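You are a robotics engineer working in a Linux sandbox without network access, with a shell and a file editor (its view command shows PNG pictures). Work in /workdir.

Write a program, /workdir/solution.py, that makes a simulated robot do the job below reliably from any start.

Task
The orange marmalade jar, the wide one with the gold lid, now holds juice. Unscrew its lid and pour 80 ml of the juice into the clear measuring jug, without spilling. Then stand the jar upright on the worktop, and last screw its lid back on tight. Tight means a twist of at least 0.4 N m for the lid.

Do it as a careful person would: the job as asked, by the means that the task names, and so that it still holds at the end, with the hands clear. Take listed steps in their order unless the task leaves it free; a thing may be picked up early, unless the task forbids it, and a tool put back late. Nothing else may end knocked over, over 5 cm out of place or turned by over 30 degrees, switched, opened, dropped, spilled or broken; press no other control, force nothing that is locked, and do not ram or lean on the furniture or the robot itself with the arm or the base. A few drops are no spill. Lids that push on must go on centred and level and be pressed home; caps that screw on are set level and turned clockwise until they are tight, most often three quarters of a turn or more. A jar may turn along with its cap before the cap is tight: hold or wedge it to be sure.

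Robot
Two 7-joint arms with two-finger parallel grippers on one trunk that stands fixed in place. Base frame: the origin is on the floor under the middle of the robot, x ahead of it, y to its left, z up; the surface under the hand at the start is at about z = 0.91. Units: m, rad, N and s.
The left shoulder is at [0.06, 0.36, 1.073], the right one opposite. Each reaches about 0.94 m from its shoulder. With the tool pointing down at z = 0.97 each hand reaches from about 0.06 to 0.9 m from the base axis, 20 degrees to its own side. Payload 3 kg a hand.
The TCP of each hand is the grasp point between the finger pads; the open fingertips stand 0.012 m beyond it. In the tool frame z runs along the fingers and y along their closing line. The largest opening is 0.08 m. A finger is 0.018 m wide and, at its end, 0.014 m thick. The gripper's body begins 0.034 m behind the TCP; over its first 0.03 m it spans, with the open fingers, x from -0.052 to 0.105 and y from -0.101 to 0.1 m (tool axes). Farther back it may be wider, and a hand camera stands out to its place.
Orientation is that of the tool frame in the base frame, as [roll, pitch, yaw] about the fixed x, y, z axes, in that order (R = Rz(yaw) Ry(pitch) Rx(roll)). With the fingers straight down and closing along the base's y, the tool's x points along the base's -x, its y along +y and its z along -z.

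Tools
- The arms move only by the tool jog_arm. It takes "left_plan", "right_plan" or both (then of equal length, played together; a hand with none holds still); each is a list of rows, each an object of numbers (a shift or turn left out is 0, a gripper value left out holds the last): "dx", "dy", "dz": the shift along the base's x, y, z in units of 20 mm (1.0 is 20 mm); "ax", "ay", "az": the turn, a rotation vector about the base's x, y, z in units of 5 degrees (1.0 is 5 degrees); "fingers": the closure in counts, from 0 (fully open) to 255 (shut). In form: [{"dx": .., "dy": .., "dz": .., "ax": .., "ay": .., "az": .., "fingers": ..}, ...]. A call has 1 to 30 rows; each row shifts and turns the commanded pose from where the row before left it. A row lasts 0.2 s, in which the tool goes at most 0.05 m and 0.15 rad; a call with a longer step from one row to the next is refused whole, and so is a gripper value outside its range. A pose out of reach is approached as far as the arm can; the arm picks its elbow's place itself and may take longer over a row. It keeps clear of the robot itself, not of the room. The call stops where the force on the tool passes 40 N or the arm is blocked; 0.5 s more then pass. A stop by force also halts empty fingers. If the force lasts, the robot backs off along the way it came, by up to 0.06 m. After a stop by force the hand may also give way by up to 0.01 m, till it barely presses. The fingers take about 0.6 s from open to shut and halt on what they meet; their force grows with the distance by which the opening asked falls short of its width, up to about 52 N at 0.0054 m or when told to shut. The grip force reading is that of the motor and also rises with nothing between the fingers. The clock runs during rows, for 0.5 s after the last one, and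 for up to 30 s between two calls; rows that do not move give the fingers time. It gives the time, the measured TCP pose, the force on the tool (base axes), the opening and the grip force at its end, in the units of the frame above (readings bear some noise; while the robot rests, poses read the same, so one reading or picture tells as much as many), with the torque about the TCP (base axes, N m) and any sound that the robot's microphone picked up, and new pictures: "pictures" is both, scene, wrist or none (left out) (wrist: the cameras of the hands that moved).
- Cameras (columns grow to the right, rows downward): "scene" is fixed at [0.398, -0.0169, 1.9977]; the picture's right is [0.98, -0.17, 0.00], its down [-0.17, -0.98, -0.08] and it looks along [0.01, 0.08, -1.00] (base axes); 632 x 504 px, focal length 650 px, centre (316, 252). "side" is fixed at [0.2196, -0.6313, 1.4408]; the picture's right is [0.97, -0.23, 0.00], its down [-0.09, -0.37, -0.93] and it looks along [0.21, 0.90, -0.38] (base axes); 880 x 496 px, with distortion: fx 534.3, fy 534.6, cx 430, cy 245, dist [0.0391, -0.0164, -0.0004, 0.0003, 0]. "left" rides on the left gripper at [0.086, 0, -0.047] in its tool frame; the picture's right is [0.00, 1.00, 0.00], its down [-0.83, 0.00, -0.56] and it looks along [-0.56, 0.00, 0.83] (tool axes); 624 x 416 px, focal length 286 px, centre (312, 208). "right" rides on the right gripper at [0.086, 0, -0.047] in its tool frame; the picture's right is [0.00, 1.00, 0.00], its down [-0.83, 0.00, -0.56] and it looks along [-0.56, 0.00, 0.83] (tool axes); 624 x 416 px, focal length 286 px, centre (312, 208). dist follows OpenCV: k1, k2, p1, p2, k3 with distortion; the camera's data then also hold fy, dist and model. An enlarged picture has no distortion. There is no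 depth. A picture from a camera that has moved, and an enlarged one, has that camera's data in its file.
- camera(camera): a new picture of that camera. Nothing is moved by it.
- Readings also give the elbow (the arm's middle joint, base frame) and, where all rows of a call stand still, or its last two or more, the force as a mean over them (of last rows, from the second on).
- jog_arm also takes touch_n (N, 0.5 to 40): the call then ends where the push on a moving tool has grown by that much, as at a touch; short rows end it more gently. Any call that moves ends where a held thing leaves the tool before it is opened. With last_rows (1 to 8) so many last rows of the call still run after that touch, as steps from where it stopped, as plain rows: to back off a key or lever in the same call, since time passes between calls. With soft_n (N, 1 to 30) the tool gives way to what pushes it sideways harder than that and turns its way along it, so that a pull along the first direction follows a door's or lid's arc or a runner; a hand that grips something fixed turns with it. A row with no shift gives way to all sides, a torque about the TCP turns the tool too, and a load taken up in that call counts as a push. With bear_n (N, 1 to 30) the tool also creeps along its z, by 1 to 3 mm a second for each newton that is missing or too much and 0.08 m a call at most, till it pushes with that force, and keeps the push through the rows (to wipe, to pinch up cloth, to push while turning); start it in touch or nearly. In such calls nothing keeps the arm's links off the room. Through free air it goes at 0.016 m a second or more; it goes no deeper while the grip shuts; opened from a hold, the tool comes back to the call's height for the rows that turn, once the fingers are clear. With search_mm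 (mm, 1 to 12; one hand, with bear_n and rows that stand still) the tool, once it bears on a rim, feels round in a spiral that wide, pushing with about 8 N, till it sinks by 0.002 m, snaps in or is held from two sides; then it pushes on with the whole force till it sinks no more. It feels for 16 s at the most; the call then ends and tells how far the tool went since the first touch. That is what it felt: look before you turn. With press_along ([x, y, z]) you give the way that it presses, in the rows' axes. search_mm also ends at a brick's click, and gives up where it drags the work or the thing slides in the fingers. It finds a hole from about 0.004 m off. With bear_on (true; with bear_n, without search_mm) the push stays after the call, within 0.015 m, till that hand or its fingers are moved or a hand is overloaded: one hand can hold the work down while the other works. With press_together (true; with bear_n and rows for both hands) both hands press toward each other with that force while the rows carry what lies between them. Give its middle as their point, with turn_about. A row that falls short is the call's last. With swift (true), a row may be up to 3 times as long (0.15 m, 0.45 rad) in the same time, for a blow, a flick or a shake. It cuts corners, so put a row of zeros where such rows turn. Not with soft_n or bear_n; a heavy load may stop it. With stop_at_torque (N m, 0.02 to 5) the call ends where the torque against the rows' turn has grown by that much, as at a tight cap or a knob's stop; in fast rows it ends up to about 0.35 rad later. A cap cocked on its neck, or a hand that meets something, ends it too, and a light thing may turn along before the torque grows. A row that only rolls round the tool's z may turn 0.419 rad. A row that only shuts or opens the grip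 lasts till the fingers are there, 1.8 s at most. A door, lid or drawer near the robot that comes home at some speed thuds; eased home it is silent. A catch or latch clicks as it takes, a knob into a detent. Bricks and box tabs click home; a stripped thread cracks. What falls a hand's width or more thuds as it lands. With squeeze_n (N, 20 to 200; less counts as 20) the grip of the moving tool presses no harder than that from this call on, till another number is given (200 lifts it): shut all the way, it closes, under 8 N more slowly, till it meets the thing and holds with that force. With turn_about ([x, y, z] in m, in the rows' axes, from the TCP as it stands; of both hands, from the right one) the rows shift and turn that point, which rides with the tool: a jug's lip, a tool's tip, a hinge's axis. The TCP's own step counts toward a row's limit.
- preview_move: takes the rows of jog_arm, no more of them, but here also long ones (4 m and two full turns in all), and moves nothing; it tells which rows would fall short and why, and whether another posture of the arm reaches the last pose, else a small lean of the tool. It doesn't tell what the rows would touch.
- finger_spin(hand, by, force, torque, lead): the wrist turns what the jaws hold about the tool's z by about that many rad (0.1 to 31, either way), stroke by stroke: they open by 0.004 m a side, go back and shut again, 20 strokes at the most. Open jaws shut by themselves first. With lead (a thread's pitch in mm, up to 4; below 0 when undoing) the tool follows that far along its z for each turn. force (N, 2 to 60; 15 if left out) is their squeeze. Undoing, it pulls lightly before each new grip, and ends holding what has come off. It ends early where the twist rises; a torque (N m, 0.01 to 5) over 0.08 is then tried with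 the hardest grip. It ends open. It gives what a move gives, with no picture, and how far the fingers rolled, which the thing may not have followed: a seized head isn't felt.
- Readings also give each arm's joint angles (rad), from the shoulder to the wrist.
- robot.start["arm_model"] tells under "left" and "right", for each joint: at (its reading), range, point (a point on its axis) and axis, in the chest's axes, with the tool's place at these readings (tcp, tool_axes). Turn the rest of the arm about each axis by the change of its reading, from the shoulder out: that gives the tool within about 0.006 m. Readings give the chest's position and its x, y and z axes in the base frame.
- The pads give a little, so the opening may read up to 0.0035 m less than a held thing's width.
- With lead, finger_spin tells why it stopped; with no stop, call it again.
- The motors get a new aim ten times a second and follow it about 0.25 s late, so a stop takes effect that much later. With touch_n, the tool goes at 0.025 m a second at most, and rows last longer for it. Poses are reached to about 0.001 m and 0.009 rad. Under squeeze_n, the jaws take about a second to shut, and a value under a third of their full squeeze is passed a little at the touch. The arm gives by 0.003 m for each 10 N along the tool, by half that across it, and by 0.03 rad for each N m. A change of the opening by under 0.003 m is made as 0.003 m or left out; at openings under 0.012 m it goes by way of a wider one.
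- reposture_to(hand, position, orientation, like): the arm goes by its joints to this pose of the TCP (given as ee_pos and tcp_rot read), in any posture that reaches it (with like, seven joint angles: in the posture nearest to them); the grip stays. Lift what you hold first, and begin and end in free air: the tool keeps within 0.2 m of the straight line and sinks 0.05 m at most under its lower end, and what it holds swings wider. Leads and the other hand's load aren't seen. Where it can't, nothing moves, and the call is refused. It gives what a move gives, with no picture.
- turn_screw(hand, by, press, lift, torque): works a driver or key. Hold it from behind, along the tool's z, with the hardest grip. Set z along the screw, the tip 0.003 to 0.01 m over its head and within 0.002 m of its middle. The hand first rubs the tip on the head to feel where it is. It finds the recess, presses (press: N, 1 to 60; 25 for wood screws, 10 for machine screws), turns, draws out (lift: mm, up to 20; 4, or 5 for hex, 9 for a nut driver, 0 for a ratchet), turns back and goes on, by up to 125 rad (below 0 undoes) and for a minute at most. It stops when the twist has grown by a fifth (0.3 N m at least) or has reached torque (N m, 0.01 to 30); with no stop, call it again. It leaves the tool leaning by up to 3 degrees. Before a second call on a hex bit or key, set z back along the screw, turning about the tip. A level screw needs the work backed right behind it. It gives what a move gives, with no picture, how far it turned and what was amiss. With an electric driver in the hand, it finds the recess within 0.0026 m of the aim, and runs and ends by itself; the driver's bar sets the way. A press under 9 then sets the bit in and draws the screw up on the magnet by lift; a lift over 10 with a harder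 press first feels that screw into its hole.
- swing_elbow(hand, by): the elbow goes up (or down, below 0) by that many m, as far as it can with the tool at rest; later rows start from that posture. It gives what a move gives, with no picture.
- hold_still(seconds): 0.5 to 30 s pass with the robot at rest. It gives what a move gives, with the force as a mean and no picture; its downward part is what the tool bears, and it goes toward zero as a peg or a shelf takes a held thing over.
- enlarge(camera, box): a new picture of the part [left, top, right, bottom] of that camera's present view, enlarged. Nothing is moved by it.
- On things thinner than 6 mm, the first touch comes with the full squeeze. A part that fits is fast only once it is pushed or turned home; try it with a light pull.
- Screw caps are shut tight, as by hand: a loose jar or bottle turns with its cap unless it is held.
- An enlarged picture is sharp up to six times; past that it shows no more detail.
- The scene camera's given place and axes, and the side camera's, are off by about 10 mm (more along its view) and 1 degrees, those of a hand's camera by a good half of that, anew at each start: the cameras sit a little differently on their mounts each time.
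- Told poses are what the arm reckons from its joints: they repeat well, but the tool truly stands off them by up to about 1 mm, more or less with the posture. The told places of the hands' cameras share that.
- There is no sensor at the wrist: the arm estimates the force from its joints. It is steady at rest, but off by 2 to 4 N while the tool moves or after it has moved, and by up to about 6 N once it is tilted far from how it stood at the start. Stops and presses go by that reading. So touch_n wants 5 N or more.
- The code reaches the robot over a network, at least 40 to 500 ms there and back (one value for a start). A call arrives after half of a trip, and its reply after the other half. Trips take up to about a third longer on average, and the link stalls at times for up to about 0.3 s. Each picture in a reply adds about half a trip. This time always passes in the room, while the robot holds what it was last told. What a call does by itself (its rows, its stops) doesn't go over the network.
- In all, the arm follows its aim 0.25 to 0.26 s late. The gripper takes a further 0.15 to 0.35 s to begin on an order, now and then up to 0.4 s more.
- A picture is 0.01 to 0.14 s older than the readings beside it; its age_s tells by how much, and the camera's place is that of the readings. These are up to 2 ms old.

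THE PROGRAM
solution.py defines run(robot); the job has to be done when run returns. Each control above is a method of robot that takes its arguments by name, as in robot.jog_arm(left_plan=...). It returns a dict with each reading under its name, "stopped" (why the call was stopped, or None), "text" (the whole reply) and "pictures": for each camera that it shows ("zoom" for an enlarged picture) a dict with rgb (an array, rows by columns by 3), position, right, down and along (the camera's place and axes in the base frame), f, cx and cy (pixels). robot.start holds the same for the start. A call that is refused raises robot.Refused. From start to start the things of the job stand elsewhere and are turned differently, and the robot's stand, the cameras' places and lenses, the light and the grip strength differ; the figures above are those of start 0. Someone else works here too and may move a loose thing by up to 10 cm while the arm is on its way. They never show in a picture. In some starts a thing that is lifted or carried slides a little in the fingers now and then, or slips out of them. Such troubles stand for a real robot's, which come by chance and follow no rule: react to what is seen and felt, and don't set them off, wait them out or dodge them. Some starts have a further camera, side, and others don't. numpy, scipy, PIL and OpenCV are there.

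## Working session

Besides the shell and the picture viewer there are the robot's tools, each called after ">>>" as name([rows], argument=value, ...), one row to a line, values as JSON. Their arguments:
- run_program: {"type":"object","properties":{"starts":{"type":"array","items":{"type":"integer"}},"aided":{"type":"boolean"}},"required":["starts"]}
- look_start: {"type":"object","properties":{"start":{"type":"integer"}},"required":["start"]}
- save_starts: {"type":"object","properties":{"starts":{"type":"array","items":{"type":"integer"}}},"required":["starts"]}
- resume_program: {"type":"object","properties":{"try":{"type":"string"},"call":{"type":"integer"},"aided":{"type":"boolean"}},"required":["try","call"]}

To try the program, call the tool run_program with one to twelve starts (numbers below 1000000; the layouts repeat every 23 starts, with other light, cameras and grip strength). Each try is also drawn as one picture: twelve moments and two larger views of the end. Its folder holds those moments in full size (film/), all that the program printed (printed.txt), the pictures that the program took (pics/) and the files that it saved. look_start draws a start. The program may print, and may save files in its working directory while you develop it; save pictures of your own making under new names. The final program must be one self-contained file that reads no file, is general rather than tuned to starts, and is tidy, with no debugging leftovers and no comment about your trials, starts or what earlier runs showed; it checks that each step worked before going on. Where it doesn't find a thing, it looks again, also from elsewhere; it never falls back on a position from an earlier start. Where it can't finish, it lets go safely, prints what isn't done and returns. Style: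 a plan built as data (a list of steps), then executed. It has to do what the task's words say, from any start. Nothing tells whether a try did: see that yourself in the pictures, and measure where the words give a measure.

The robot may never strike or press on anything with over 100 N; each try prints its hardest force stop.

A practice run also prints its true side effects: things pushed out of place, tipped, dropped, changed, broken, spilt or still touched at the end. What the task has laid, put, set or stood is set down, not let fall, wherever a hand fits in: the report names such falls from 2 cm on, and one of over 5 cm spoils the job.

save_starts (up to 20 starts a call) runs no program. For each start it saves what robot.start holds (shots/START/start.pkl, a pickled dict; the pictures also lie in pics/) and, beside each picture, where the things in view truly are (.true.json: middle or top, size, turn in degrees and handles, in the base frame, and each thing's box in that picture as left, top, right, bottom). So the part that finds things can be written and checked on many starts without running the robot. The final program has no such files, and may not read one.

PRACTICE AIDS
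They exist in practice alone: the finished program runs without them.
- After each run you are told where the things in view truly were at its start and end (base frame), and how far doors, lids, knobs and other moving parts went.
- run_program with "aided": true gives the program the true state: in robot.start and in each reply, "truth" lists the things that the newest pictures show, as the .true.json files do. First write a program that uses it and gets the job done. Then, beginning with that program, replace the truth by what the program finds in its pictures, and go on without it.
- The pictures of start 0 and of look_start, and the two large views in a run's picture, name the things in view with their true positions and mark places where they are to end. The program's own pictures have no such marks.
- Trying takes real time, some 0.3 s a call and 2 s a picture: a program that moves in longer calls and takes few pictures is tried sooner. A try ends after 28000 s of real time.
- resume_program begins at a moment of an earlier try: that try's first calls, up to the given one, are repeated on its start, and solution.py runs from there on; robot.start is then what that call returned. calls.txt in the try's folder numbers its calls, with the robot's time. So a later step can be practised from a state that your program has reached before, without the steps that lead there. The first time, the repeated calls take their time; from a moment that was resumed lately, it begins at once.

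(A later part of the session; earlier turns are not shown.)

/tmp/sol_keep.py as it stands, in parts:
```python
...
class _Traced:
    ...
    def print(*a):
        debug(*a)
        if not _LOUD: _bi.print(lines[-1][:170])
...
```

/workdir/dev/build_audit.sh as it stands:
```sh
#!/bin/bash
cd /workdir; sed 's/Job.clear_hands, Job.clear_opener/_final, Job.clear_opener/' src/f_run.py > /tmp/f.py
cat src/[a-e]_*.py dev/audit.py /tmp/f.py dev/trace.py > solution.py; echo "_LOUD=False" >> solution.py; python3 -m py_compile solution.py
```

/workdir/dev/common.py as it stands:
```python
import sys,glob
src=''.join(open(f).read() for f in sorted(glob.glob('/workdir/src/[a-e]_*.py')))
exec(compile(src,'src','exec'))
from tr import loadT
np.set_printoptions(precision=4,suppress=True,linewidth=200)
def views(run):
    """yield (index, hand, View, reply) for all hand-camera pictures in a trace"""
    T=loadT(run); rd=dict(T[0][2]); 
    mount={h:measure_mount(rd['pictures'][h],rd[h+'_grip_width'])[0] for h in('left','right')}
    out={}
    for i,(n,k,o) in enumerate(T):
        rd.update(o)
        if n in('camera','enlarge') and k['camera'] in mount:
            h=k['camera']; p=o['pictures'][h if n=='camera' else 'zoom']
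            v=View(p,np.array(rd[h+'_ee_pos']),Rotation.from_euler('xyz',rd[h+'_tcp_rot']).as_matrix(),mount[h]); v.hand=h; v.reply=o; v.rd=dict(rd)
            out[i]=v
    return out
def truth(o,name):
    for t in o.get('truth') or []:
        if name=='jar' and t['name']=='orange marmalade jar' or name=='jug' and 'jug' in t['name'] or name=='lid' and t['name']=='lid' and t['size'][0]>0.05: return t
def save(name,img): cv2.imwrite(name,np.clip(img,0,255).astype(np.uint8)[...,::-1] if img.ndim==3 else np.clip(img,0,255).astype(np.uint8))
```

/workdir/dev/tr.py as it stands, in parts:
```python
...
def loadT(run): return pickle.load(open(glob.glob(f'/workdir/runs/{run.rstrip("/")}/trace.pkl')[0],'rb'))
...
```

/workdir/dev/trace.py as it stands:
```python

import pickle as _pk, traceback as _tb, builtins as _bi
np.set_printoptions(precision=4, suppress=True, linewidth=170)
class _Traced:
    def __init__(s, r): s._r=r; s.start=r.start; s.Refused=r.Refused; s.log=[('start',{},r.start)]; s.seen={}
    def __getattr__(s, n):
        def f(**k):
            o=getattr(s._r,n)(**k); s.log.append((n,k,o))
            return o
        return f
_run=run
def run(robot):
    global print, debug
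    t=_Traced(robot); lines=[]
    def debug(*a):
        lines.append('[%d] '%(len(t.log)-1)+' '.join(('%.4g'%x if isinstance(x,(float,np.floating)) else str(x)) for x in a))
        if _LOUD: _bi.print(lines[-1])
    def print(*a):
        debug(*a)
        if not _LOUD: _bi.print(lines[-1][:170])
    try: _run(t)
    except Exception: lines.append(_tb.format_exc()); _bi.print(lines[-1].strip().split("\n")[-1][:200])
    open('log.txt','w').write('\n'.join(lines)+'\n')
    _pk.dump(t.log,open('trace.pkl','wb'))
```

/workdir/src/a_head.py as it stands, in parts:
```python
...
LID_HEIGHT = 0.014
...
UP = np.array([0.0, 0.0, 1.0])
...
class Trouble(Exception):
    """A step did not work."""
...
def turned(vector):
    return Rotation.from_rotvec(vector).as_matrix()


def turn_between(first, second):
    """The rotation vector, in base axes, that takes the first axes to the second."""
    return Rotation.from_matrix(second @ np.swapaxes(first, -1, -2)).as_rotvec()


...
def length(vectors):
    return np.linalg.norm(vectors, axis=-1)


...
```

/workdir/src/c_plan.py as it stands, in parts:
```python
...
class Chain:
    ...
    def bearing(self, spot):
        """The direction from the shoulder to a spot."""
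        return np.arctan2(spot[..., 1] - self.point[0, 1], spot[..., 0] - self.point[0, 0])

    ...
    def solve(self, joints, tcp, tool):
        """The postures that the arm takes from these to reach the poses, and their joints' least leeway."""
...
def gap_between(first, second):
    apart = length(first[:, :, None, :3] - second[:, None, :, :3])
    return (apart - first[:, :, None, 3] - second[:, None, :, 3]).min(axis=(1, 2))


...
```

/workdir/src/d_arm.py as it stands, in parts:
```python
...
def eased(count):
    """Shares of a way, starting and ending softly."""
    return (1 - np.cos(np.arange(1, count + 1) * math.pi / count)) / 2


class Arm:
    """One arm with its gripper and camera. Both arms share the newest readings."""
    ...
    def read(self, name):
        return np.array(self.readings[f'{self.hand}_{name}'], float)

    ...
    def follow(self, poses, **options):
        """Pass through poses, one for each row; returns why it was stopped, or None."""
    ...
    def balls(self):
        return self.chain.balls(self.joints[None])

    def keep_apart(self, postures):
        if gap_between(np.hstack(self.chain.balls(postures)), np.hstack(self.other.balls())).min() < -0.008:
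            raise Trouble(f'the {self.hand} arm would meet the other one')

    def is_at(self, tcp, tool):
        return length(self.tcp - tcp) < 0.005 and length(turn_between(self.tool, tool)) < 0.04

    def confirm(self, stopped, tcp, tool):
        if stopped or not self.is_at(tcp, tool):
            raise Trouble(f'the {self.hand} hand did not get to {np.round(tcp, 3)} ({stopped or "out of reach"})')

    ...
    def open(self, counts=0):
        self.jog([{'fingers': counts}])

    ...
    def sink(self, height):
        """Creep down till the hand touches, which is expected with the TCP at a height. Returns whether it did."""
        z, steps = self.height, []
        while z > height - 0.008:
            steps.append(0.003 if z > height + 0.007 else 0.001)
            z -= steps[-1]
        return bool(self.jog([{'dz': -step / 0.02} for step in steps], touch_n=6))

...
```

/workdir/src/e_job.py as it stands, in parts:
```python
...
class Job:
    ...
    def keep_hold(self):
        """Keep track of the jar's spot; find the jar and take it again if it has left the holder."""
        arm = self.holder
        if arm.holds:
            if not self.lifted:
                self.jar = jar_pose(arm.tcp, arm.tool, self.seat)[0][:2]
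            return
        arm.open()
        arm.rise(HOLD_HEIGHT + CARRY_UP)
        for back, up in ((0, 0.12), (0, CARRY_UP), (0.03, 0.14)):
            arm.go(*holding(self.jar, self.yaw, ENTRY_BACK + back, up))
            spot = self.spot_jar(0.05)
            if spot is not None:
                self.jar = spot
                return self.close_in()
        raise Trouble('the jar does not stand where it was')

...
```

View /workdir/runs/046_start107/film.png

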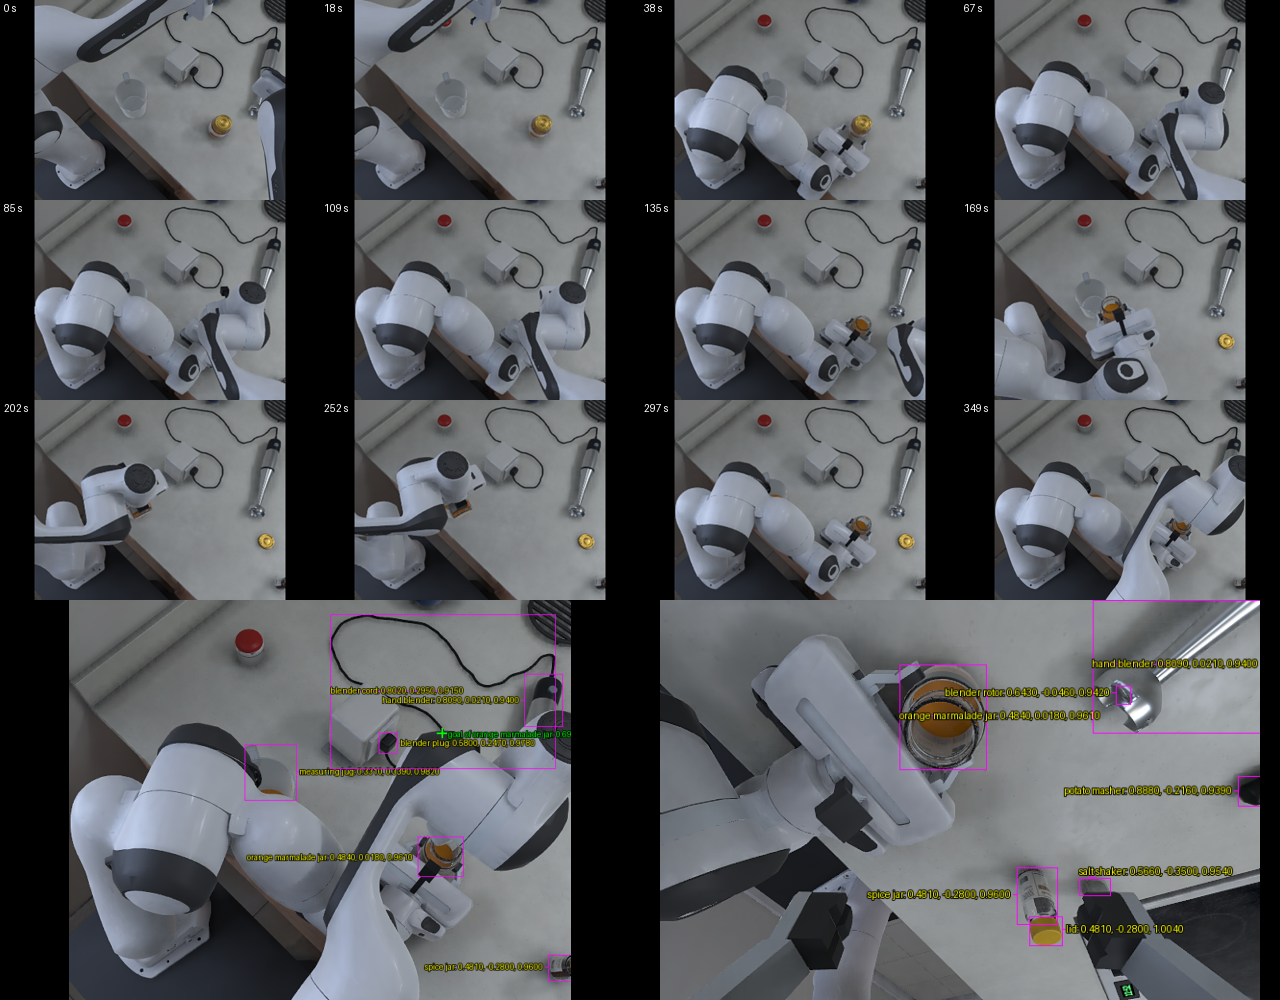

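```bash
cd /workdir/dev; python3 t31.py 046 | awk '{printf "%s g%s t%.1f; ",$1,$3,$5*1.337}'; echo; cat tr.py; cat ../src/d_arm.py
```

```text
046_start100 g78.3 t78.6; 046_start101 g80.7 t81.3; 046_start102 g85.2 t81.0; 046_start103 g79.6 t75.4; 046_start104 g82.1 t82.2; 046_start105 g80.9 t81.6; 046_start96 g80.3 t80.4; 046_start97 g79.7 t76.6; 046_start98 g83.7 t82.4; 046_start99 g79.3 t82.9; 
import pickle,sys,glob
import numpy as np
np.set_printoptions(precision=4,suppress=True,linewidth=200)
def loadT(run): return pickle.load(open(glob.glob(f'/workdir/runs/{run.rstrip("/")}/trace.pkl')[0],'rb'))
def things(o):
    out=[]
    for t in o.get('truth') or []:
        n='jar' if t['name']=='orange marmalade jar' else 'jug' if 'jug' in t['name'] else 'lid' if t['name']=='lid' and t['size'][0]>0.05 else None
        if n: out.append('%s %s y%d t%d'%(n,t['centre'],t['yaw'],t['tilt']))
    return '; '.join(out)
if __name__=='__main__':
    T=loadT(sys.argv[1]); a,b=int(sys.argv[2]),int(sys.argv[3])
    for i,(n,k,o) in list(enumerate(T))[a:b+1]:
        if n in('camera','enlarge'): print(i,n,k['camera'],things(o)); continue
        h='left' if 'left_plan' in k or k.get('hand')=='left' or n=='hold_still' else 'right'
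        print(i,n[:4],h[0],len(k.get(h+'_plan',[])),o['t'],o[h+'_ee_pos'],'F',o[h+'_ft_force'],'Tz',o[h+'_ft_torque'][2],'w',o[h+'_grip_width'],o[h+'_grasp_force'],(o['stopped'] or '')[:70],[l for l in o['text'].split('\n') if 'sound' in l or 'heard' in l] or '')

# ---------------------------------------------------------------- driving an arm

def eased(count):
    """Shares of a way, starting and ending softly."""
    return (1 - np.cos(np.arange(1, count + 1) * math.pi / count)) / 2


class Arm:
    """One arm with its gripper and camera. Both arms share the newest readings."""

    def __init__(self, robot, readings, hand, load_width):
        self.robot, self.readings, self.hand, self.load_width = robot, readings, hand, load_width
        self.chain = Chain(robot.start, hand)
        self.mount = np.zeros(6)
        self.other = None

    tcp = property(lambda self: self.read('ee_pos'))
    tool = property(lambda self: Rotation.from_euler('xyz', self.read('tcp_rot')).as_matrix())
    joints = property(lambda self: self.read('joint angles'))
    width = property(lambda self: float(self.read('grip_width')))
    force = property(lambda self: self.read('ft_force'))
    twist = property(lambda self: self.read('ft_torque')[2])
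    holds = property(lambda self: abs(self.width - self.load_width) < 0.0035 and self.read('grasp_force') > 15)
    height = property(lambda self: self.tcp[2] - WORKTOP)
    dip = property(lambda self: math.atan2(-self.tool[2, 2], self.tool[2, 0]))

    def read(self, name):
        return np.array(self.readings[f'{self.hand}_{name}'], float)

    def call(self, name, **arguments):
        reply = getattr(self.robot, name)(**arguments)
        self.readings.update(reply)
        return reply

    def jog(self, rows, **options):
        """Play rows; returns why they were stopped, or None."""
        for first in range(0, len(rows), 30):
            stopped = self.call('jog_arm', **{f'{self.hand}_plan': rows[first:first + 30]}, **options)['stopped']
            if stopped:
                return stopped
        return None

    def follow(self, poses, **options):
        """Pass through poses, one for each row; returns why it was stopped, or None."""
        rows, (tcp, tool) = [], (self.tcp, self.tool)
        for next_tcp, next_tool in poses:
            shift, turn = next_tcp - tcp, turn_between(tool, next_tool)
            parts = int(max(length(shift) / 0.048, length(turn) / 0.145)) + 1
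            steps = np.r_[shift / 0.02, np.degrees(turn) / 5] / parts
            rows += [dict(zip(('dx', 'dy', 'dz', 'ax', 'ay', 'az'), steps.tolist()))] * parts
            tcp, tool = next_tcp, next_tool
        return self.jog(rows, **options)

    def glide(self, tcp, tool=None, pace=1.0, **options):
        """Go straight to a pose; returns why it was stopped, or None."""
        shift = tcp - self.tcp
        turn = np.zeros(3) if tool is None else turn_between(self.tool, tool)
        count = math.ceil(max(length(shift) / 0.027, length(turn) / 0.085, 1e-6) / pace) + 1
        return self.follow([(self.tcp + share * shift, turned(share * turn) @ self.tool)
                            for share in eased(count)], **options)

    def go(self, tcp, tool=None, pace=1.0, **options):
        """Go straight to a pose, and make sure of being there."""
        tool = self.tool if tool is None else tool
        shares = eased(8)[:, None]
        way = self.tcp + shares * (tcp - self.tcp), turned(shares * turn_between(self.tool, tool)) @ self.tool
        self.keep_apart(self.chain.solve(np.tile(self.joints, (8, 1)), *way)[0])
        stopped = self.glide(tcp, tool, pace, **options)
        if not stopped and not self.is_at(tcp, tool):
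            stopped = self.glide(tcp, tool, pace, **options)
        self.confirm(stopped, tcp, tool)

    def balls(self):
        return self.chain.balls(self.joints[None])

    def keep_apart(self, postures):
        if gap_between(np.hstack(self.chain.balls(postures)), np.hstack(self.other.balls())).min() < -0.008:
            raise Trouble(f'the {self.hand} arm would meet the other one')

    def is_at(self, tcp, tool):
        return length(self.tcp - tcp) < 0.005 and length(turn_between(self.tool, tool)) < 0.04

    def confirm(self, stopped, tcp, tool):
        if stopped or not self.is_at(tcp, tool):
            raise Trouble(f'the {self.hand} hand did not get to {np.round(tcp, 3)} ({stopped or "out of reach"})')

    def pass_through(self, poses):
        """Pass through poses, and make sure of being at the last."""
        self.confirm(self.follow(poses), *poses[-1])

    def swing(self, posture):
        """Go to the pose of a far posture, along the curve that the joints would take."""
        count = math.ceil(abs(posture - self.joints).max() / 0.05) + 1
        postures = self.joints + eased(count)[:, None] * (posture - self.joints)
        self.keep_apart(postures)
        self.pass_through(list(zip(*self.chain.forward(postures)[:2])))

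    def open(self, counts=0):
        self.jog([{'fingers': counts}])

    def grip(self):
        self.jog([{'fingers': 255}])
        if not self.holds:
            raise Trouble(f'the {self.hand} hand has not got hold')

    def sink(self, height):
        """Creep down till the hand touches, which is expected with the TCP at a height. Returns whether it did."""
        z, steps = self.height, []
        while z > height - 0.008:
            steps.append(0.003 if z > height + 0.007 else 0.001)
            z -= steps[-1]
        return bool(self.jog([{'dz': -step / 0.02} for step in steps], touch_n=6))

    def set_down(self, height):
        """Lower what the hand holds till it stands, expecting that with the TCP at a height over the worktop."""
        if self.height > height + 0.03:
            self.go(above(self.tcp, height + 0.025), pace=0.5)
        for _ in range(4):
            before = self.height
            if not self.sink(height) or not self.holds:
                break
            if self.height < height + 0.003 or self.height > before - 0.0015:
                return
        fault = 'found nothing to set its load on' if self.holds else 'lost its load'
        raise Trouble(f'the {self.hand} hand {fault}')

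    def rise(self, height):
        """Go straight up to a height over the worktop, unless the TCP is higher."""
        if self.height < height:
            self.go(above(self.tcp, height), pace=0.5)

    def wait(self, seconds):
        self.call('hold_still', seconds=seconds)

    def picture(self):
        return self.call('camera', camera=self.hand)['pictures'][self.hand]

    def look(self):
        return View(self.picture(), self.tcp, self.tool, self.mount)

    def calibrate(self):
        """Measure the camera's mount from the open fingers."""
        for _ in range(3):
            self.mount, share = measure_mount(self.picture(), self.width)
            if share > 0.55:
                return
            self.go(self.tcp - [0.0, 0.0, 0.02], turned(0.3 * UP) @ self.tool)
        raise Trouble(f'the {self.hand} camera does not show its fingers')
```

```bash
cd /workdir/dev; python3 tr.py 046_start107 130 149; python3 - <<'E'
import sys; sys.path.insert(0,'/workdir/dev')
from tr import *
T=loadT('046_start107')
for i in list(range(115,120))+list(range(130,150)):
    n,k,o=T[i]
    if 'right_joint angles' in o: print(i,n,np.array(o['right_joint angles']),np.array(o['right_tcp_rot']))
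print(T[140][2]['text']); print(T[141][2]['text']); print(T[142][2]['text'])
print([ (j['range']) for j in T[0][2]['arm_model']['right']['joints']] if 'joints' in T[0][2]['arm_model']['right'] else T[0][2]['arm_model']['right'])
E
```

```text
130 jog_ l 1 297.0 [0.4759, 0.0184, 0.9662] F [0.2, -0.6, -0.4] Tz 0.21 w 0.0691 41.6  
131 camera left 
132 jog_ r 18 302.2 [0.5782, -0.1458, 1.0645] F [-1.0, -1.1, 1.0] Tz 0.18 w 0.0796 0.0  
133 camera right 
134 jog_ r 5 304.6 [0.5775, -0.1497, 0.9635] F [-1.3, -1.4, 0.3] Tz 0.18 w 0.0796 0.0  
135 camera right 
136 jog_ r 2 306.2 [0.576, -0.1494, 0.9494] F [-0.3, -1.2, -0.1] Tz 0.18 w 0.0796 0.1  
137 jog_ r 2 308.0 [0.5756, -0.1494, 0.9268] F [-0.2, -1.3, 0.5] Tz 0.14 w 0.0796 0.1  
138 jog_ r 1 310.1 [0.5756, -0.1495, 0.9269] F [-0.4, -1.2, 0.5] Tz 0.14 w 0.0594 41.5  
139 jog_ r 14 313.6 [0.5753, -0.1501, 1.0998] F [-0.1, -0.9, -0.5] Tz 0.06 w 0.0592 41.4  
140 jog_ r 30 320.4 [0.5146, -0.0361, 1.1001] F [-0.8, -2.0, 0.5] Tz 0.05 w 0.0592 41.6  
141 jog_ r 19 326.1 [0.4945, 0.0028, 1.0993] F [-0.8, 0.1, 0.5] Tz 0.17 w 0.0592 41.7  
142 jog_ r 6 327.4 [0.4945, 0.0027, 1.0993] F [-0.8, 0.0, 0.1] Tz 0.2 w 0.0592 41.5  
143 jog_ r 30 334.2 [0.4945, 0.0027, 1.0993] F [-0.8, 0.0, 0.2] Tz 0.22 w 0.0592 41.2  
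144 jog_ r 30 340.9 [0.4944, 0.0028, 1.0983] F [-0.9, 0.2, 0.4] Tz 0.28 w 0.0592 42.1  
145 jog_ r 10 343.7 [0.4944, 0.0028, 1.0983] F [-0.8, 0.1, 0.5] Tz 0.28 w 0.0592 41.4  
146 jog_ r 1 344.9 [0.4944, 0.0028, 1.0983] F [-0.9, 0.2, 0.5] Tz 0.29 w 0.08 0.0  
147 jog_ r 6 346.9 [0.4943, 0.0032, 1.1594] F [-0.3, -1.0, 1.7] Tz 0.11 w 0.08 0.1  ['heard: thud, thud']
148 jog_ r 1 348.0 [0.4942, 0.0033, 1.1593] F [-0.2, -1.0, 1.8] Tz 0.1 w 0.08 0.0  ['heard: thud']
149 jog_ r 2 349.2 [0.4943, 0.0031, 1.1603] F [0.1, -1.5, 1.5] Tz 0.19 w 0.08 0.0  
116 jog_arm [ 0.29  -0.703 -0.391  2.059 -0.26   1.74  -1.63 ] [-3.14  -0.007 -1.573]
117 jog_arm [ 0.293 -0.698 -0.396  2.054 -0.255  1.745 -1.639] [ 3.137  0.    -1.564]
119 jog_arm [ 0.291 -0.703 -0.394  2.059 -0.25   1.74  -1.63 ] [-3.14   0.005 -1.573]
130 jog_arm [ 0.29  -0.703 -0.394  2.059 -0.25   1.74  -1.63 ] [-3.14   0.005 -1.573]
132 jog_arm [ 0.34   0.045  0.052  2.03  -0.005  1.066 -0.133] [-3.14   0.    -2.614]
134 jog_arm [ 0.335  0.166  0.052  2.152 -0.012  0.829 -0.122] [-3.141 -0.004 -2.623]
136 jog_arm [ 0.333  0.182  0.054  2.176 -0.01   0.778 -0.133] [ 3.139  0.007 -2.614]
137 jog_arm [ 0.335  0.223  0.054  2.18  -0.019  0.742 -0.126] [ 3.141 -0.004 -2.615]
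138 jog_arm [ 0.335  0.223  0.052  2.182 -0.017  0.74  -0.12 ] [ 3.141 -0.004 -2.621]
139 jog_arm [ 0.325  0.007  0.063  1.984 -0.002  1.154 -0.133] [ 3.141 -0.004 -2.621]
140 jog_arm [0.433 0.014 0.185 1.976 0.003 1.157 1.977] [-3.136 -0.004  1.782]
141 jog_arm [ 1.991  1.019 -1.787  1.874  0.984  1.588  2.065] [-3.141 -0.002  1.126]
142 jog_arm [ 1.991  1.021 -1.787  1.874  0.984  1.588  2.073] [ 3.142 -0.002  1.117]
143 jog_arm [ 1.991  1.021 -1.787  1.874  0.984  1.588  2.073] [ 3.142 -0.002  1.117]
144 jog_arm [ 1.993  1.021 -1.787  1.876  0.986  1.587  2.073] [ 3.142 -0.002  1.117]
145 jog_arm [ 1.993  1.021 -1.787  1.876  0.986  1.587  2.073] [ 3.142 -0.002  1.117]
146 jog_arm [ 1.993  1.021 -1.787  1.876  0.986  1.587  2.073] [ 3.142 -0.002  1.117]
147 jog_arm [ 1.937  1.044 -1.887  1.747  0.988  1.747  2.075] [ 3.142 -0.002  1.117]
148 jog_arm [ 1.937  1.042 -1.885  1.747  0.988  1.745  2.075] [ 3.142 -0.002  1.117]
149 jog_arm [ 1.937  1.042 -1.887  1.745  0.986  1.747  2.075] [ 3.142 -0.002  1.117]
t: 320.4
left_ee_pos: [0.4758, 0.0184, 0.9662]
left_tcp_rot: [2.168, -1.569, 1.042]
left_ft_force: [-0.1, -0.9, -0.4]
left_ft_torque: [-0.04, -0.23, 0.15]
left_grip_width: 0.0691
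left_grasp_force: 41.5
left_joint angles: [0.468, 0.251, 0.534, 2.505, -2.091, 1.468, -0.422]
left_elbow: [0.1729, 0.256, 1.361]
right_ee_pos: [0.5146, -0.0361, 1.1001]
right_tcp_rot: [-3.136, -0.004, 1.782]
right_ft_force: [-0.8, -2.0, 0.5]
right_ft_torque: [0.24, -0.09, 0.05]
right_grip_width: 0.0592
right_grasp_force: 41.6
right_joint angles: [0.433, 0.014, 0.185, 1.976, 0.003, 1.157, 1.977]
right_elbow: [0.131, -0.3099, 1.3879]
right joints allow a turn about the tool's z of: [0.0, -5.585]
chest position: [0.0001, -0.0, 1.073]
chest axes: [[1.0, 0.0, 0.0], [0.0, 1.0, 0.0], [0.0, 0.0, 1.0]]
t: 326.1
left_ee_pos: [0.4759, 0.0185, 0.9662]
left_tcp_rot: [2.18, -1.569, 1.03]
left_ft_force: [-0.1, -0.5, -0.7]
left_ft_torque: [0.0, -0.32, 0.11]
left_grip_width: 0.0691
left_grasp_force: 41.7
left_joint angles: [0.468, 0.251, 0.532, 2.505, -2.091, 1.468, -0.422]
left_elbow: [0.1729, 0.256, 1.361]
right_ee_pos: [0.4945, 0.0028, 1.0993]
right_tcp_rot: [-3.141, -0.002, 1.126]
right_ft_force: [-0.8, 0.1, 0.5]
right_ft_torque: [-0.04, -0.23, 0.17]
right_grip_width: 0.0592
right_grasp_force: 41.7
right_joint angles: [1.991, 1.019, -1.787, 1.874, 0.984, 1.588, 2.065]
right_elbow: [0.0268, -0.0901, 1.254]
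right hand out of reach, approached as far as the arm can: row 11 (row 11: the arm would meet the other arm; short by 0.003 m and 0.052 rad)
right joints allow a turn about the tool's z of: [0.0, -6.283]
chest position: [0.0001, -0.0, 1.073]
chest axes: [[1.0, 0.0, 0.0], [0.0, 1.0, 0.0], [0.0, 0.0, 1.0]]
t: 327.4
left_ee_pos: [0.4759, 0.0185, 0.9662]
left_tcp_rot: [2.197, -1.569, 1.012]
left_ft_force: [-0.1, -0.3, -1.0]
left_ft_torque: [0.0, -0.34, 0.11]
left_grip_width: 0.0691
left_grasp_force: 42.4
left_joint angles: [0.468, 0.251, 0.532, 2.505, -2.091, 1.468, -0.422]
left_elbow: [0.1729, 0.256, 1.361]
right_ee_pos: [0.4945, 0.0027, 1.0993]
right_tcp_rot: [3.142, -0.002, 1.117]
right_ft_force: [-0.8, 0.0, 0.1]
right_ft_torque: [0.03, -0.25, 0.2]
right_grip_width: 0.0592
right_grasp_force: 41.5
right_joint angles: [1.991, 1.021, -1.787, 1.874, 0.984, 1.588, 2.073]
right_elbow: [0.027, -0.09, 1.2529]
right hand out of reach, approached as far as the arm can: row 2 (row 2: the arm would meet the other arm; short by 0.003 m and 0.052 rad)
right joints allow a turn about the tool's z of: [0.0, -6.283]
chest position: [0.0001, -0.0, 1.073]
chest axes: [[1.0, 0.0, 0.0], [0.0, 1.0, 0.0], [0.0, 0.0, 1.0]]
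{'at': [0.48049, -0.11135, 0.11048, 1.58127, 0.01222, 1.6722, 0.59027], 'range': [[-2.86234, 2.86234], [-1.72788, 1.72788], [-2.86234, 2.86234], [0.10472, 3.03687], [-2.86234, 2.86234], [-0.57596, 3.12414], [-3.64774, 2.07694]], 'point': [[0.06, -0.36, 0.0], [0.06, -0.36, 0.0], [0.0288, -0.3762, 0.314], [0.0969, -0.3305, 0.3232], [0.4066, -0.1212, 0.4437], [0.4066, -0.1212, 0.4437], [0.4796, -0.0722, 0.3366]], 'axis': [[0.0, 0.0, 1.0], [-0.4622, 0.8868, 0.0], [-0.0986, -0.0514, 0.9938], [-0.5565, 0.8307, -0.0123], [0.8259, 0.5548, 0.1002], [-0.5576, 0.8301, -0.0002], [-0.0007, -0.0007, -1.0]], 'slides': [False, False, False, False, False, False, False], 'tcp': [0.4795, -0.0723, 0.2366], 'tool_axes': [[-1.0, -0.0011, 0.0007], [-0.0011, 1.0, -0.0007], [-0.0007, -0.0007, -1.0]]}
```

```bash
cd /workdir; cat src/c_plan.py
```

```text
# ---------------------------------------------------------------- arms and room

HOLD_HEIGHT = 0.0565                     # the holder's TCP over the worktop
WORK_DEPTH, POUR_DEPTH = 0.0095, 0.0055  # and short of the jar's axis: clear of the lid hand, or deep and safe
ENTRY_BACK, CARRY_UP = 0.055, 0.17
LID_GRIP = 0.0025                        # the lid hand's TCP over the lid's top
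SIGHT_BACK, GAUGE_AHEAD = 0.08, 0.06     # the lip's places for seeing the jug, and the juice without it
STROKE = math.radians(90)                # in a longer one the lid hand would meet the holder's camera
HOLD_POSTURE = np.array([-0.05, 0.15, 0.55, 2.1, -1.7, 1.55, -0.9])
HOLDER_REST = above([0.30, 0.36], 0.59), down_tool(0.0)
OPENER_REST = above([0.38, -0.48], 0.39), down_tool(math.pi / 2)
HAND_BALLS = np.array(
    [(0, y, -0.066, 0.034) for y in (-0.07, -0.035, 0, 0.035, 0.07)]
    + [(0, y, z, 0.014) for y in (-0.05, 0.05) for z in (-0.02, 0.0)]
    + [(-0.033, 0, -0.07, 0.02), (0.06, 0, -0.068, 0.012), (0.09, 0, -0.055, 0.018)])


class Chain:
    """An arm's kinematics, from the model that the robot gives. Postures come in batches (n x 7)."""

    def __init__(self, start, hand):
        model = start['arm_model'][hand]
        axes, origin = np.array(start['chest axes']).T, np.array(start['chest position'])
        self.at = np.array(model['at'])
        self.low, self.high = np.array(model['range']).T
        self.point = np.array(model['point']) @ axes.T + origin
        self.axis = np.array(model['axis']) @ axes.T
        self.axis /= length(self.axis)[:, None]
        self.tcp = axes @ model['tcp'] + origin
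        self.tool = Rotation.from_matrix(axes @ np.array(model['tool_axes']).T).as_matrix()

    def bearing(self, spot):
        """The direction from the shoulder to a spot."""
        return np.arctan2(spot[..., 1] - self.point[0, 1], spot[..., 0] - self.point[0, 0])

    def forward(self, joints):
        """The TCP, the tool's axes, and a point and the direction of each joint's axis."""
        count = len(joints)
        turn, shift = np.tile(np.eye(3), (count, 1, 1)), np.zeros((count, 3))
        points, axes = np.empty((count, 7, 3)), np.empty((count, 7, 3))
        for j in range(7):
            points[:, j], axes[:, j] = turn @ self.point[j] + shift, turn @ self.axis[j]
            turn = turn @ turned(np.outer(joints[:, j] - self.at[j], self.axis[j]))
            shift = points[:, j] - turn @ self.point[j]
        return turn @ self.tcp + shift, turn @ self.tool, points, axes

    def solve(self, joints, tcp, tool):
        """The postures that the arm takes from these to reach the poses, and their joints' least leeway."""
        for _ in range(40):
            now, axes_now, points, axes = self.forward(joints)
            miss = np.hstack([tcp - now, 0.3 * turn_between(axes_now, tool)])
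            size = length(miss)
            if size.max() < 1e-3:
                break
            moves = np.concatenate([np.cross(axes, now[:, None] - points), 0.3 * axes], 2)
            miss *= np.minimum(1, 0.1 / (size + 1e-9))[:, None]
            pull = np.linalg.solve(moves.transpose(0, 2, 1) @ moves + 2e-4 * np.eye(6), miss[..., None])
            joints = np.clip(joints + (moves @ pull)[..., 0], self.low, self.high)
        leeway = np.minimum(joints - self.low, self.high - joints).min(axis=1)
        return joints, np.where(size < 3e-3, leeway, -1.0)

    def balls(self, joints):
        """Balls (x, y, z, radius) that cover the arm's links, and those that cover its hand."""
        tcp, tool, points, axes = self.forward(joints)
        shoulder, upper, elbow, wrist, flange = (points[:, j] for j in (0, 2, 3, 4, 6))
        fore = axes[:, 4] * np.sign(axes[0, 4] @ (elbow[0] - wrist[0]))
        bulge, along = axes[:, 5], tool[:, :, 2]
        links = [(shoulder + share * (upper - shoulder), 0.07) for share in (0.35, 0.7)]
        links += [(shoulder + side * axes[:, 1], 0.065) for side in (-0.07, 0, 0.07)] + [(shoulder - 0.12 * UP, 0.08)]
        links += [(elbow + side * axes[:, 3], 0.065) for side in (-0.05, 0.05)]
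        links += [(wrist + back * fore + out * bulge, radius) for back, out, radius in
                  ((0.33, 0, 0.065), (0.24, 0, 0.06), (0.16, 0.05, 0.045), (0.08, 0.08, 0.045),
                   (0, 0.07, 0.06), (0, 0, 0.055))]
        links += [(flange - back * along, 0.05) for back in (0.115, 0.07, 0.025)]
        links = np.stack([np.c_[centre, np.full(len(tcp), radius)] for centre, radius in links], 1)
        hand = np.tile(HAND_BALLS, (len(tcp), 1, 1))
        hand[..., :3] = tcp[:, None] + HAND_BALLS[:, :3] @ tool.transpose(0, 2, 1)
        return links, hand


def gap_between(first, second):
    apart = length(first[:, :, None, :3] - second[:, None, :, :3])
    return (apart - first[:, :, None, 3] - second[:, None, :, 3]).min(axis=(1, 2))


def holding(spot, yaw, back=0.0, up=0.0):
    """The holder's pose for a jar at a spot."""
    return above(spot, HOLD_HEIGHT + up) - (WORK_DEPTH + back) * heading(yaw), level_tool(yaw)


def standing_seat(depth):
    """How the standing jar sits in a holder that is so far short of its axis."""
    return np.array([depth, 0.0, RIM_HEIGHT - HOLD_HEIGHT, 0.0])


def stroke_tool(yaw, share):
    """The lid hand's axes, facing a holder with that yaw, at a share of an anticlockwise stroke."""
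    return down_tool(yaw + math.pi + (share - 0.5) * STROKE)


def pouring(jug, yaw, seat, tilt, back=0.0, up=0.0):
    """The holder's pose with the jar at a tilt, its lip over the jug and its foot just above the jug's rim."""
    tool = level_tool(yaw, tilt - seat[3])
    lip = LEVEL @ (seat[:3] + turned([0, seat[3], 0]) @ [RIM_RADIUS, 0, 0])
    foot = JAR_HEIGHT * max(math.cos(tilt), 0) + 0.01 * math.sin(tilt)
    return above(jug, JUG_HEIGHT + 0.012 + foot + up) - back * heading(yaw) - tool @ lip, tool


class Room:
    """What is free on and over the worktop."""

    def __init__(self, bare, jar, jug):
        self.jug = jug
        xs, ys = CELLS[:, 0, 0], CELLS[0, :, 1]
        self.edge = xs[int(np.median(bare.argmax(axis=0)[bare.any(axis=0)]))]
        last = len(ys) - 1 - bare[:, ::-1].argmax(axis=1)
        self.wall = max(ys[int(np.percentile(last[bare.any(axis=1)], 60))], jug[1] + JUG_RIM) + 0.01
        free = bare | (CELLS[..., 0] < self.edge + 0.012)
        free |= (length(CELLS - jar) < JAR_RADIUS + 0.025) | (length(CELLS - jug) < JUG_WITH_HANDLE)
        self.clutter = ndimage.distance_transform_edt(~ndimage.binary_opening(~free, iterations=2)) * CELL

    def from_clutter(self, spots):
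        index = np.moveaxis((spots[..., :2] - CELLS[0, 0]) / CELL, -1, 0)
        return ndimage.map_coordinates(self.clutter, index, order=1, mode='nearest')

    def footing(self, spots):
        """How far the worktop is clear round these spots."""
        return np.min([self.from_clutter(spots), spots[..., 0] - self.edge,
                       length(spots - self.jug) - JUG_WITH_HANDLE], axis=0)

    def in_plain_view(self, place):
        """The cells that are seen from a place with no other thing in the way."""
        shares = np.array([0.0, 0.5, 1.0]) * 0.1 / (place[2] - WORKTOP)
        return np.all([self.from_clutter(CELLS + share * (place[:2] - CELLS)) > 0.005 for share in shares], axis=0)

    def clear_way(self, start, ends, radius):
        """Whether a thing can go low over the worktop, straight from a spot to each of the ends."""
        way = start + np.linspace(0, 1, 25)[:, None, None] * (ends - start)
        gaps = np.minimum(self.from_clutter(way), length(way - self.jug) - JUG_WITH_HANDLE) - radius
        return (gaps > np.minimum(gaps[0] - 0.002, 0.02)).all(axis=0)

    def gap(self, balls):
        """The least gap between each set of balls and the things on the worktop or the wall."""
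        height = balls[..., 2] - WORKTOP
        from_jug = (length(balls[..., :2] - self.jug) - JUG_WITH_HANDLE).clip(0)
        gaps = np.min([np.hypot(self.from_clutter(balls), (height - CLUTTER_HEIGHT).clip(0)),
                       np.hypot(from_jug, (height - JUG_HEIGHT).clip(0)), self.wall - balls[..., 1]], axis=0)
        return (gaps - balls[..., 3]).min(axis=-1)

    def ease(self, chain, joints, poses, other=None):
        """Follow the poses from a posture: the postures, and how safe they are (1 is ample, 0 touches)."""
        postures, ease = [], np.inf
        for tcp, tool in poses:
            joints, leeway = chain.solve(joints, tcp, tool)
            links, hand = chain.balls(joints)
            ease = np.minimum(ease, np.minimum(leeway / 0.25, self.gap(np.hstack([links, hand])) / 0.03))
            if other is not None:
                apart = np.minimum(gap_between(links, np.hstack(other)), gap_between(hand, other[0]))
                ease = np.minimum(ease, apart / 0.02)
            postures.append(joints)
        return postures, ease


def spots_round(centre, reach, step):
    offsets = np.arange(-round(reach / step), round(reach / step) + 1) * step
    return centre + np.dstack(np.meshgrid(offsets, offsets)).reshape(-1, 2)


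def rank_stations(room, holder, opener, spots, yaw, cost):
    """The spots and holder's yaws at which both hands can work on the jar, the best first.

    With each come the holder's postures over the jar and at it.
    """
    seed = HOLD_POSTURE - np.outer(holder.bearing(spots), np.eye(7)[0])
    resting = opener.solve(opener.at[None], *OPENER_REST)[0]
    entry = [holding(spots, yaw, *way) for way in ((ENTRY_BACK, CARRY_UP), (ENTRY_BACK, 0), (0, 0))]
    (over, _, at), ease = room.ease(holder, seed, entry, opener.balls(resting))
    strokes = [(above(spots, SHUT_HEIGHT + LID_GRIP), stroke_tool(yaw, share)) for share in (0, 0.5, 1)]
    _, opening = room.ease(opener, np.tile(resting, (len(yaw), 1)), strokes, holder.balls(at))
    ease = np.min([ease, opening, (room.footing(spots) - JAR_RADIUS) / 0.025], axis=0)
    order = (cost - ease.clip(None, 1) - 0.05 * ease.clip(0, 2)).argsort()
    return [(spots[k], yaw[k], over[k], at[k]) for k in order if ease[k] > 0.15]


def plan_pour(room, holder, joints, seat, opener_balls):
    """The holder's best yaw for pouring, coming from a posture with the jar lifted."""
    skews = np.radians(np.arange(30, 111, 5))
    yaw = holder.bearing(room.jug) + skews
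    poses = [pouring(room.jug, yaw, seat, math.radians(tilt), back, 0.04) for tilt, back in
             ((0, SIGHT_BACK), (45, SIGHT_BACK), (45, 0), (70, 0), (92, 0), (45, 0), (35, -GAUGE_AHEAD))]
    ease = room.ease(holder, np.tile(joints, (len(yaw), 1)), poses, opener_balls)[1]
    best = (ease.clip(None, 1.2) - 0.2 * abs(skews - math.radians(70))).argmax()
    debug('pour yaw', np.degrees(yaw[best]), ease[best])
    if ease[best] < 0.05:
        raise Trouble('there is no room to pour')
    return yaw[best]


def plan_lid_place(room, opener, joints, spots, cost, jar, holder_balls):
    """The best of the spots for laying down or picking up the lid: the spot and the lid hand's yaw; or None."""
    if len(spots) == 0:
        return None
    yaws = np.radians(np.arange(30, 211, 15))
    spots, cost, yaw = np.repeat(spots, len(yaws), 0), np.repeat(cost, len(yaws)), np.tile(yaws, len(spots))
    glass = [[[*above(jar, height), JAR_RADIUS + 0.005] for height in (0.025, 0.05, 0.08)]]
    others = np.hstack([*holder_balls, glass])
    poses = [(above(spots, LID_HEIGHT + lift), down_tool(yaw)) for lift in (0.14, 0.07, 0.0)]
    ease = room.ease(opener, np.tile(joints, (len(yaw), 1)), poses, (others, others))[1]
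    best = (ease.clip(None, 1.2) - cost - 0.03 * abs(yaw - math.radians(150))).argmax()
    debug('lid place', spots[best], np.degrees(yaw[best]), ease[best])
    return (spots[best], yaw[best]) if ease[best] > 0.15 else None
```

```bash
cd /workdir; grep -n "glide\|\.follow(" src/*.py; grep -h "station" runs/04*/log.txt | awk '{print $NF}' | sort -n | sed -n '1p;$p'; grep -h "lid place" runs/04*/log.txt | awk '{print $(NF-1)}' | sort -n | uniq -c
python3 - <<'E'
import re
p='/workdir/src/d_arm.py'; s=open(p).read()
old=s[s.index("    def glide(self"):s.index("    def balls(self):")]
new='''    def turn_to(self, tcp, tool):
        """The turn to a pose: the short way round, unless that would take the wrist far past its stop."""
        turn = turn_between(self.tool, tool)
        swing = (self.chain.bearing(tcp) - self.chain.bearing(self.tcp)) * UP
        wrist = self.joints[6] + (turn - swing) @ self.tool[:, 2] - (self.chain.low[6] + self.chain.high[6]) / 2
        if abs(wrist) > math.pi and length(turn) > math.pi / 3:
            return turn * (1 - 2 * math.pi / length(turn))
        return turn

    def glide(self, tcp, tool, pace, **options):
        """Go straight to a pose; returns why it was stopped, or None."""
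        shift, turn = tcp - self.tcp, self.turn_to(tcp, tool)
        shares = eased(8)[:, None]
        seeds = self.joints + shares * (turn @ self.tool[:, 2]) * np.eye(7)[6]
        self.keep_apart(self.chain.solve(seeds, self.tcp + shares * shift, turned(shares * turn) @ self.tool)[0])
        count = math.ceil(max(length(shift) / 0.027, length(turn) / 0.085, 1e-6) / pace) + 1
        return self.follow([(self.tcp + share * shift, turned(share * turn) @ self.tool)
                            for share in eased(count)], **options)

    def go(self, tcp, tool=None, pace=1.0, **options):
        """Go straight to a pose, and make sure of being there."""
        tool = self.tool if tool is None else tool
        stopped = self.glide(tcp, tool, pace, **options)
        if not stopped and not self.is_at(tcp, tool):
            stopped = self.glide(tcp, tool, pace, **options)
        self.confirm(stopped, tcp, tool)

'''
s=s.replace(old,new); open(p,'w').write(s)
p='/workdir/src/e_job.py'; s=open(p).read()
s=s.replace('''        if arm.holds:
            arm.sink(LID_HEIGHT)
        arm.open()
''','''        if arm.holds and not arm.sink(LID_HEIGHT):
            raise Trouble('there is nothing under the lid to set it on')
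        arm.open()
''')
open(p,'w').write(s)
E
cat dev/common.py | head -40
```

```text
src/d_arm.py:55:    def glide(self, tcp, tool=None, pace=1.0, **options):
src/d_arm.py:60:        return self.follow([(self.tcp + share * shift, turned(share * turn) @ self.tool)
src/d_arm.py:69:        stopped = self.glide(tcp, tool, pace, **options)
src/d_arm.py:71:            stopped = self.glide(tcp, tool, pace, **options)
src/d_arm.py:90:        self.confirm(self.follow(poses), *poses[-1])
-19.24
7.122
      3 30
      3 45
     17 60
     10 75
     11 90
      2 105
     28 135
     77 150
      9 165
import sys,glob
src=''.join(open(f).read() for f in sorted(glob.glob('/workdir/src/[a-e]_*.py')))
exec(compile(src,'src','exec'))
from tr import loadT
np.set_printoptions(precision=4,suppress=True,linewidth=200)
def views(run):
    """yield (index, hand, View, reply) for all hand-camera pictures in a trace"""
    T=loadT(run); rd=dict(T[0][2]); 
    mount={h:measure_mount(rd['pictures'][h],rd[h+'_grip_width'])[0] for h in('left','right')}
    out={}
    for i,(n,k,o) in enumerate(T):
        rd.update(o)
        if n in('camera','enlarge') and k['camera'] in mount:
            h=k['camera']; p=o['pictures'][h if n=='camera' else 'zoom']
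            v=View(p,np.array(rd[h+'_ee_pos']),Rotation.from_euler('xyz',rd[h+'_tcp_rot']).as_matrix(),mount[h]); v.hand=h; v.reply=o; v.rd=dict(rd)
            out[i]=v
    return out
def truth(o,name):
    for t in o.get('truth') or []:
        if name=='jar' and t['name']=='orange marmalade jar' or name=='jug' and 'jug' in t['name'] or name=='lid' and t['name']=='lid' and t['size'][0]>0.05: return t
def save(name,img): cv2.imwrite(name,np.clip(img,0,255).astype(np.uint8)[...,::-1] if img.ndim==3 else np.clip(img,0,255).astype(np.uint8))
```

```bash
cd /workdir/dev; cat > t67.py <<'E'
from common import *
import os
debug=lambda *a:None
class R: pass
n=0; worst=1
for d in sorted(glob.glob('/workdir/runs/04[1236]_*/trace.pkl')):
    run=d.split('/')[-2]; T=loadT(run); r=R(); r.start=T[0][2]; rd=dict(r.start)
    arms={h:Arm(r,rd,h,0) for h in('left','right')}; arms['left'].other=arms['right']; arms['right'].other=arms['left']
    i=1
    while i<len(T):
        nme,k,o=T[i]
        if nme=='jog_arm':
            h='left' if 'left_plan' in k else 'right'; rows=list(k[h+'_plan']); j=i
            while len(T[j][1][h+'_plan'])==30 and not T[j][2]['stopped'] and T[j+1][0]=='jog_arm' and h+'_plan' in T[j+1][1]: j+=1; rows+=T[j][1][h+'_plan']
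            a=arms[h]; tcp=a.tcp.copy(); tool=a.tool
            for w in rows:
                tcp+=0.02*np.array([w.get(x,0) for x in('dx','dy','dz')]); tool=turned(np.radians(5*np.array([w.get(x,0) for x in('ax','ay','az')])))@tool
            t0=turn_between(a.tool,tool); t1=a.turn_to(tcp,tool)
            if length(t0)>1:
                n+=1; sh=eased(8)[:,None]
                def gap(seeds,t):
                    P,lee=a.chain.solve(seeds,a.tcp+sh*(tcp-a.tcp),turned(sh*t)@a.tool); return gap_between(np.hstack(a.chain.balls(P)),np.hstack(a.other.balls())).min(),lee.min()
                g0=gap(np.tile(a.joints,(8,1)),t0); g1=gap(a.joints+sh*(t1@a.tool[:,2])*np.eye(7)[6],t1)
                if length(t0-t1)>1e-9 or (g1[0]<0.005 and h=='right') or g1[0]<g0[0]-0.01 and g1[0]<0.02: print(run,i,h,np.degrees(length(t0)).round(),np.degrees(length(t1)).round(),np.round(g0,3),np.round(g1,3))
            for m in range(i,j+1): rd.update(T[m][2])
            i=j+1
        else: rd.update(o); i+=1
print(n)
E
python3 t67.py | tail -40
```

```text
046_start107 41 right 90.0 90.0 [0.001 0.381] [0.001 0.372]
046_start107 45 right 90.0 90.0 [0.003 0.449] [0.003 0.45 ]
046_start107 47 right 90.0 90.0 [0.002 0.387] [0.002 0.379]
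046_start107 51 right 90.0 90.0 [0.003 0.446] [0.003 0.446]
046_start107 53 right 90.0 90.0 [0.002 0.394] [0.002 0.385]
046_start107 140 right 161.0 199.0 [ 0.015 -1.   ] [0.031 0.388]
046_start96 50 right 90.0 90.0 [0.001 0.477] [0.001 0.475]
046_start96 54 right 90.0 90.0 [0.001 0.479] [0.001 0.487]
046_start96 56 right 90.0 90.0 [0.002 0.48 ] [0.002 0.476]
046_start96 60 right 90.0 90.0 [0.002 0.48 ] [0.002 0.487]
046_start96 62 right 90.0 90.0 [0.003 0.48 ] [0.003 0.474]
046_start96 66 right 90.0 90.0 [0.004 0.482] [0.004 0.491]
046_start96 68 right 90.0 90.0 [0.002 0.486] [0.003 0.474]
046_start96 158 right 90.0 90.0 [0.003 0.477] [0.003 0.451]
046_start96 167 right 90.0 90.0 [0.003 0.477] [0.003 0.437]
046_start96 180 right 88.0 88.0 [0.002 0.474] [0.002 0.425]
046_start97 50 right 90.0 90.0 [0.    0.362] [0.001 0.361]
046_start97 54 right 90.0 90.0 [0.001 0.361] [0.001 0.377]
046_start97 56 right 90.0 90.0 [0.003 0.363] [0.003 0.362]
046_start97 60 right 90.0 90.0 [0.002 0.363] [0.002 0.38 ]
046_start97 62 right 90.0 90.0 [0.003 0.362] [0.003 0.361]
046_start97 152 right 90.0 90.0 [0.003 0.364] [0.003 0.363]
046_start97 161 right 90.0 90.0 [0.003 0.361] [0.003 0.361]
046_start97 174 right 88.0 88.0 [0.002 0.351] [0.002 0.351]
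046_start98 50 right 90.0 90.0 [0.003 0.521] [0.003 0.517]
046_start98 54 right 90.0 90.0 [0.003 0.574] [0.003 0.574]
046_start98 56 right 90.0 90.0 [0.003 0.526] [0.003 0.522]
046_start98 60 right 90.0 90.0 [0.003 0.589] [0.003 0.589]
046_start98 62 right 90.0 90.0 [0.004 0.531] [0.004 0.527]
046_start98 161 right 90.0 90.0 [0.004 0.533] [0.004 0.529]
046_start98 170 right 90.0 90.0 [0.003 0.536] [0.003 0.532]
046_start99 50 right 90.0 90.0 [-0.     0.294] [-0.    0.29]
046_start99 54 right 90.0 90.0 [0.001 0.346] [0.001 0.345]
046_start99 56 right 90.0 90.0 [0.001 0.291] [0.001 0.287]
046_start99 60 right 90.0 90.0 [0.002 0.339] [0.002 0.339]
046_start99 62 right 90.0 90.0 [0.001 0.288] [0.001 0.285]
046_start99 169 right 90.0 90.0 [0.003 0.283] [0.003 0.28 ]
046_start99 178 right 90.0 90.0 [0.001 0.281] [0.001 0.278]
046_start99 191 right 88.0 88.0 [0.001 0.279] [0.001 0.277]
819
```

```bash
cd /workdir/dev; python3 t67.py > /tmp/t67.txt; awk '$4!=$5' /tmp/t67.txt; echo ---; awk '$4>91 || $4<87' /tmp/t67.txt | head -20; echo ---; tr -d '[]' < /tmp/t67.txt | awk 'NF>5{print $8}' | sort -g | head -3; cd ..; bash dev/build_audit.sh
```

```text
046_start107 140 right 161.0 199.0 [ 0.015 -1.   ] [0.031 0.388]
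---
041_start60 12 left 180.0 180.0 [0.06  0.803] [-0.019 -1.   ]
041_start70 72 right 96.0 96.0 [-0.004  0.344] [-0.004  0.344]
041_start70 157 right 96.0 96.0 [-0.002  0.416] [-0.002  0.432]
046_start107 140 right 161.0 199.0 [ 0.015 -1.   ] [0.031 0.388]
819
---
-0.019
-0.004
-0.002
```

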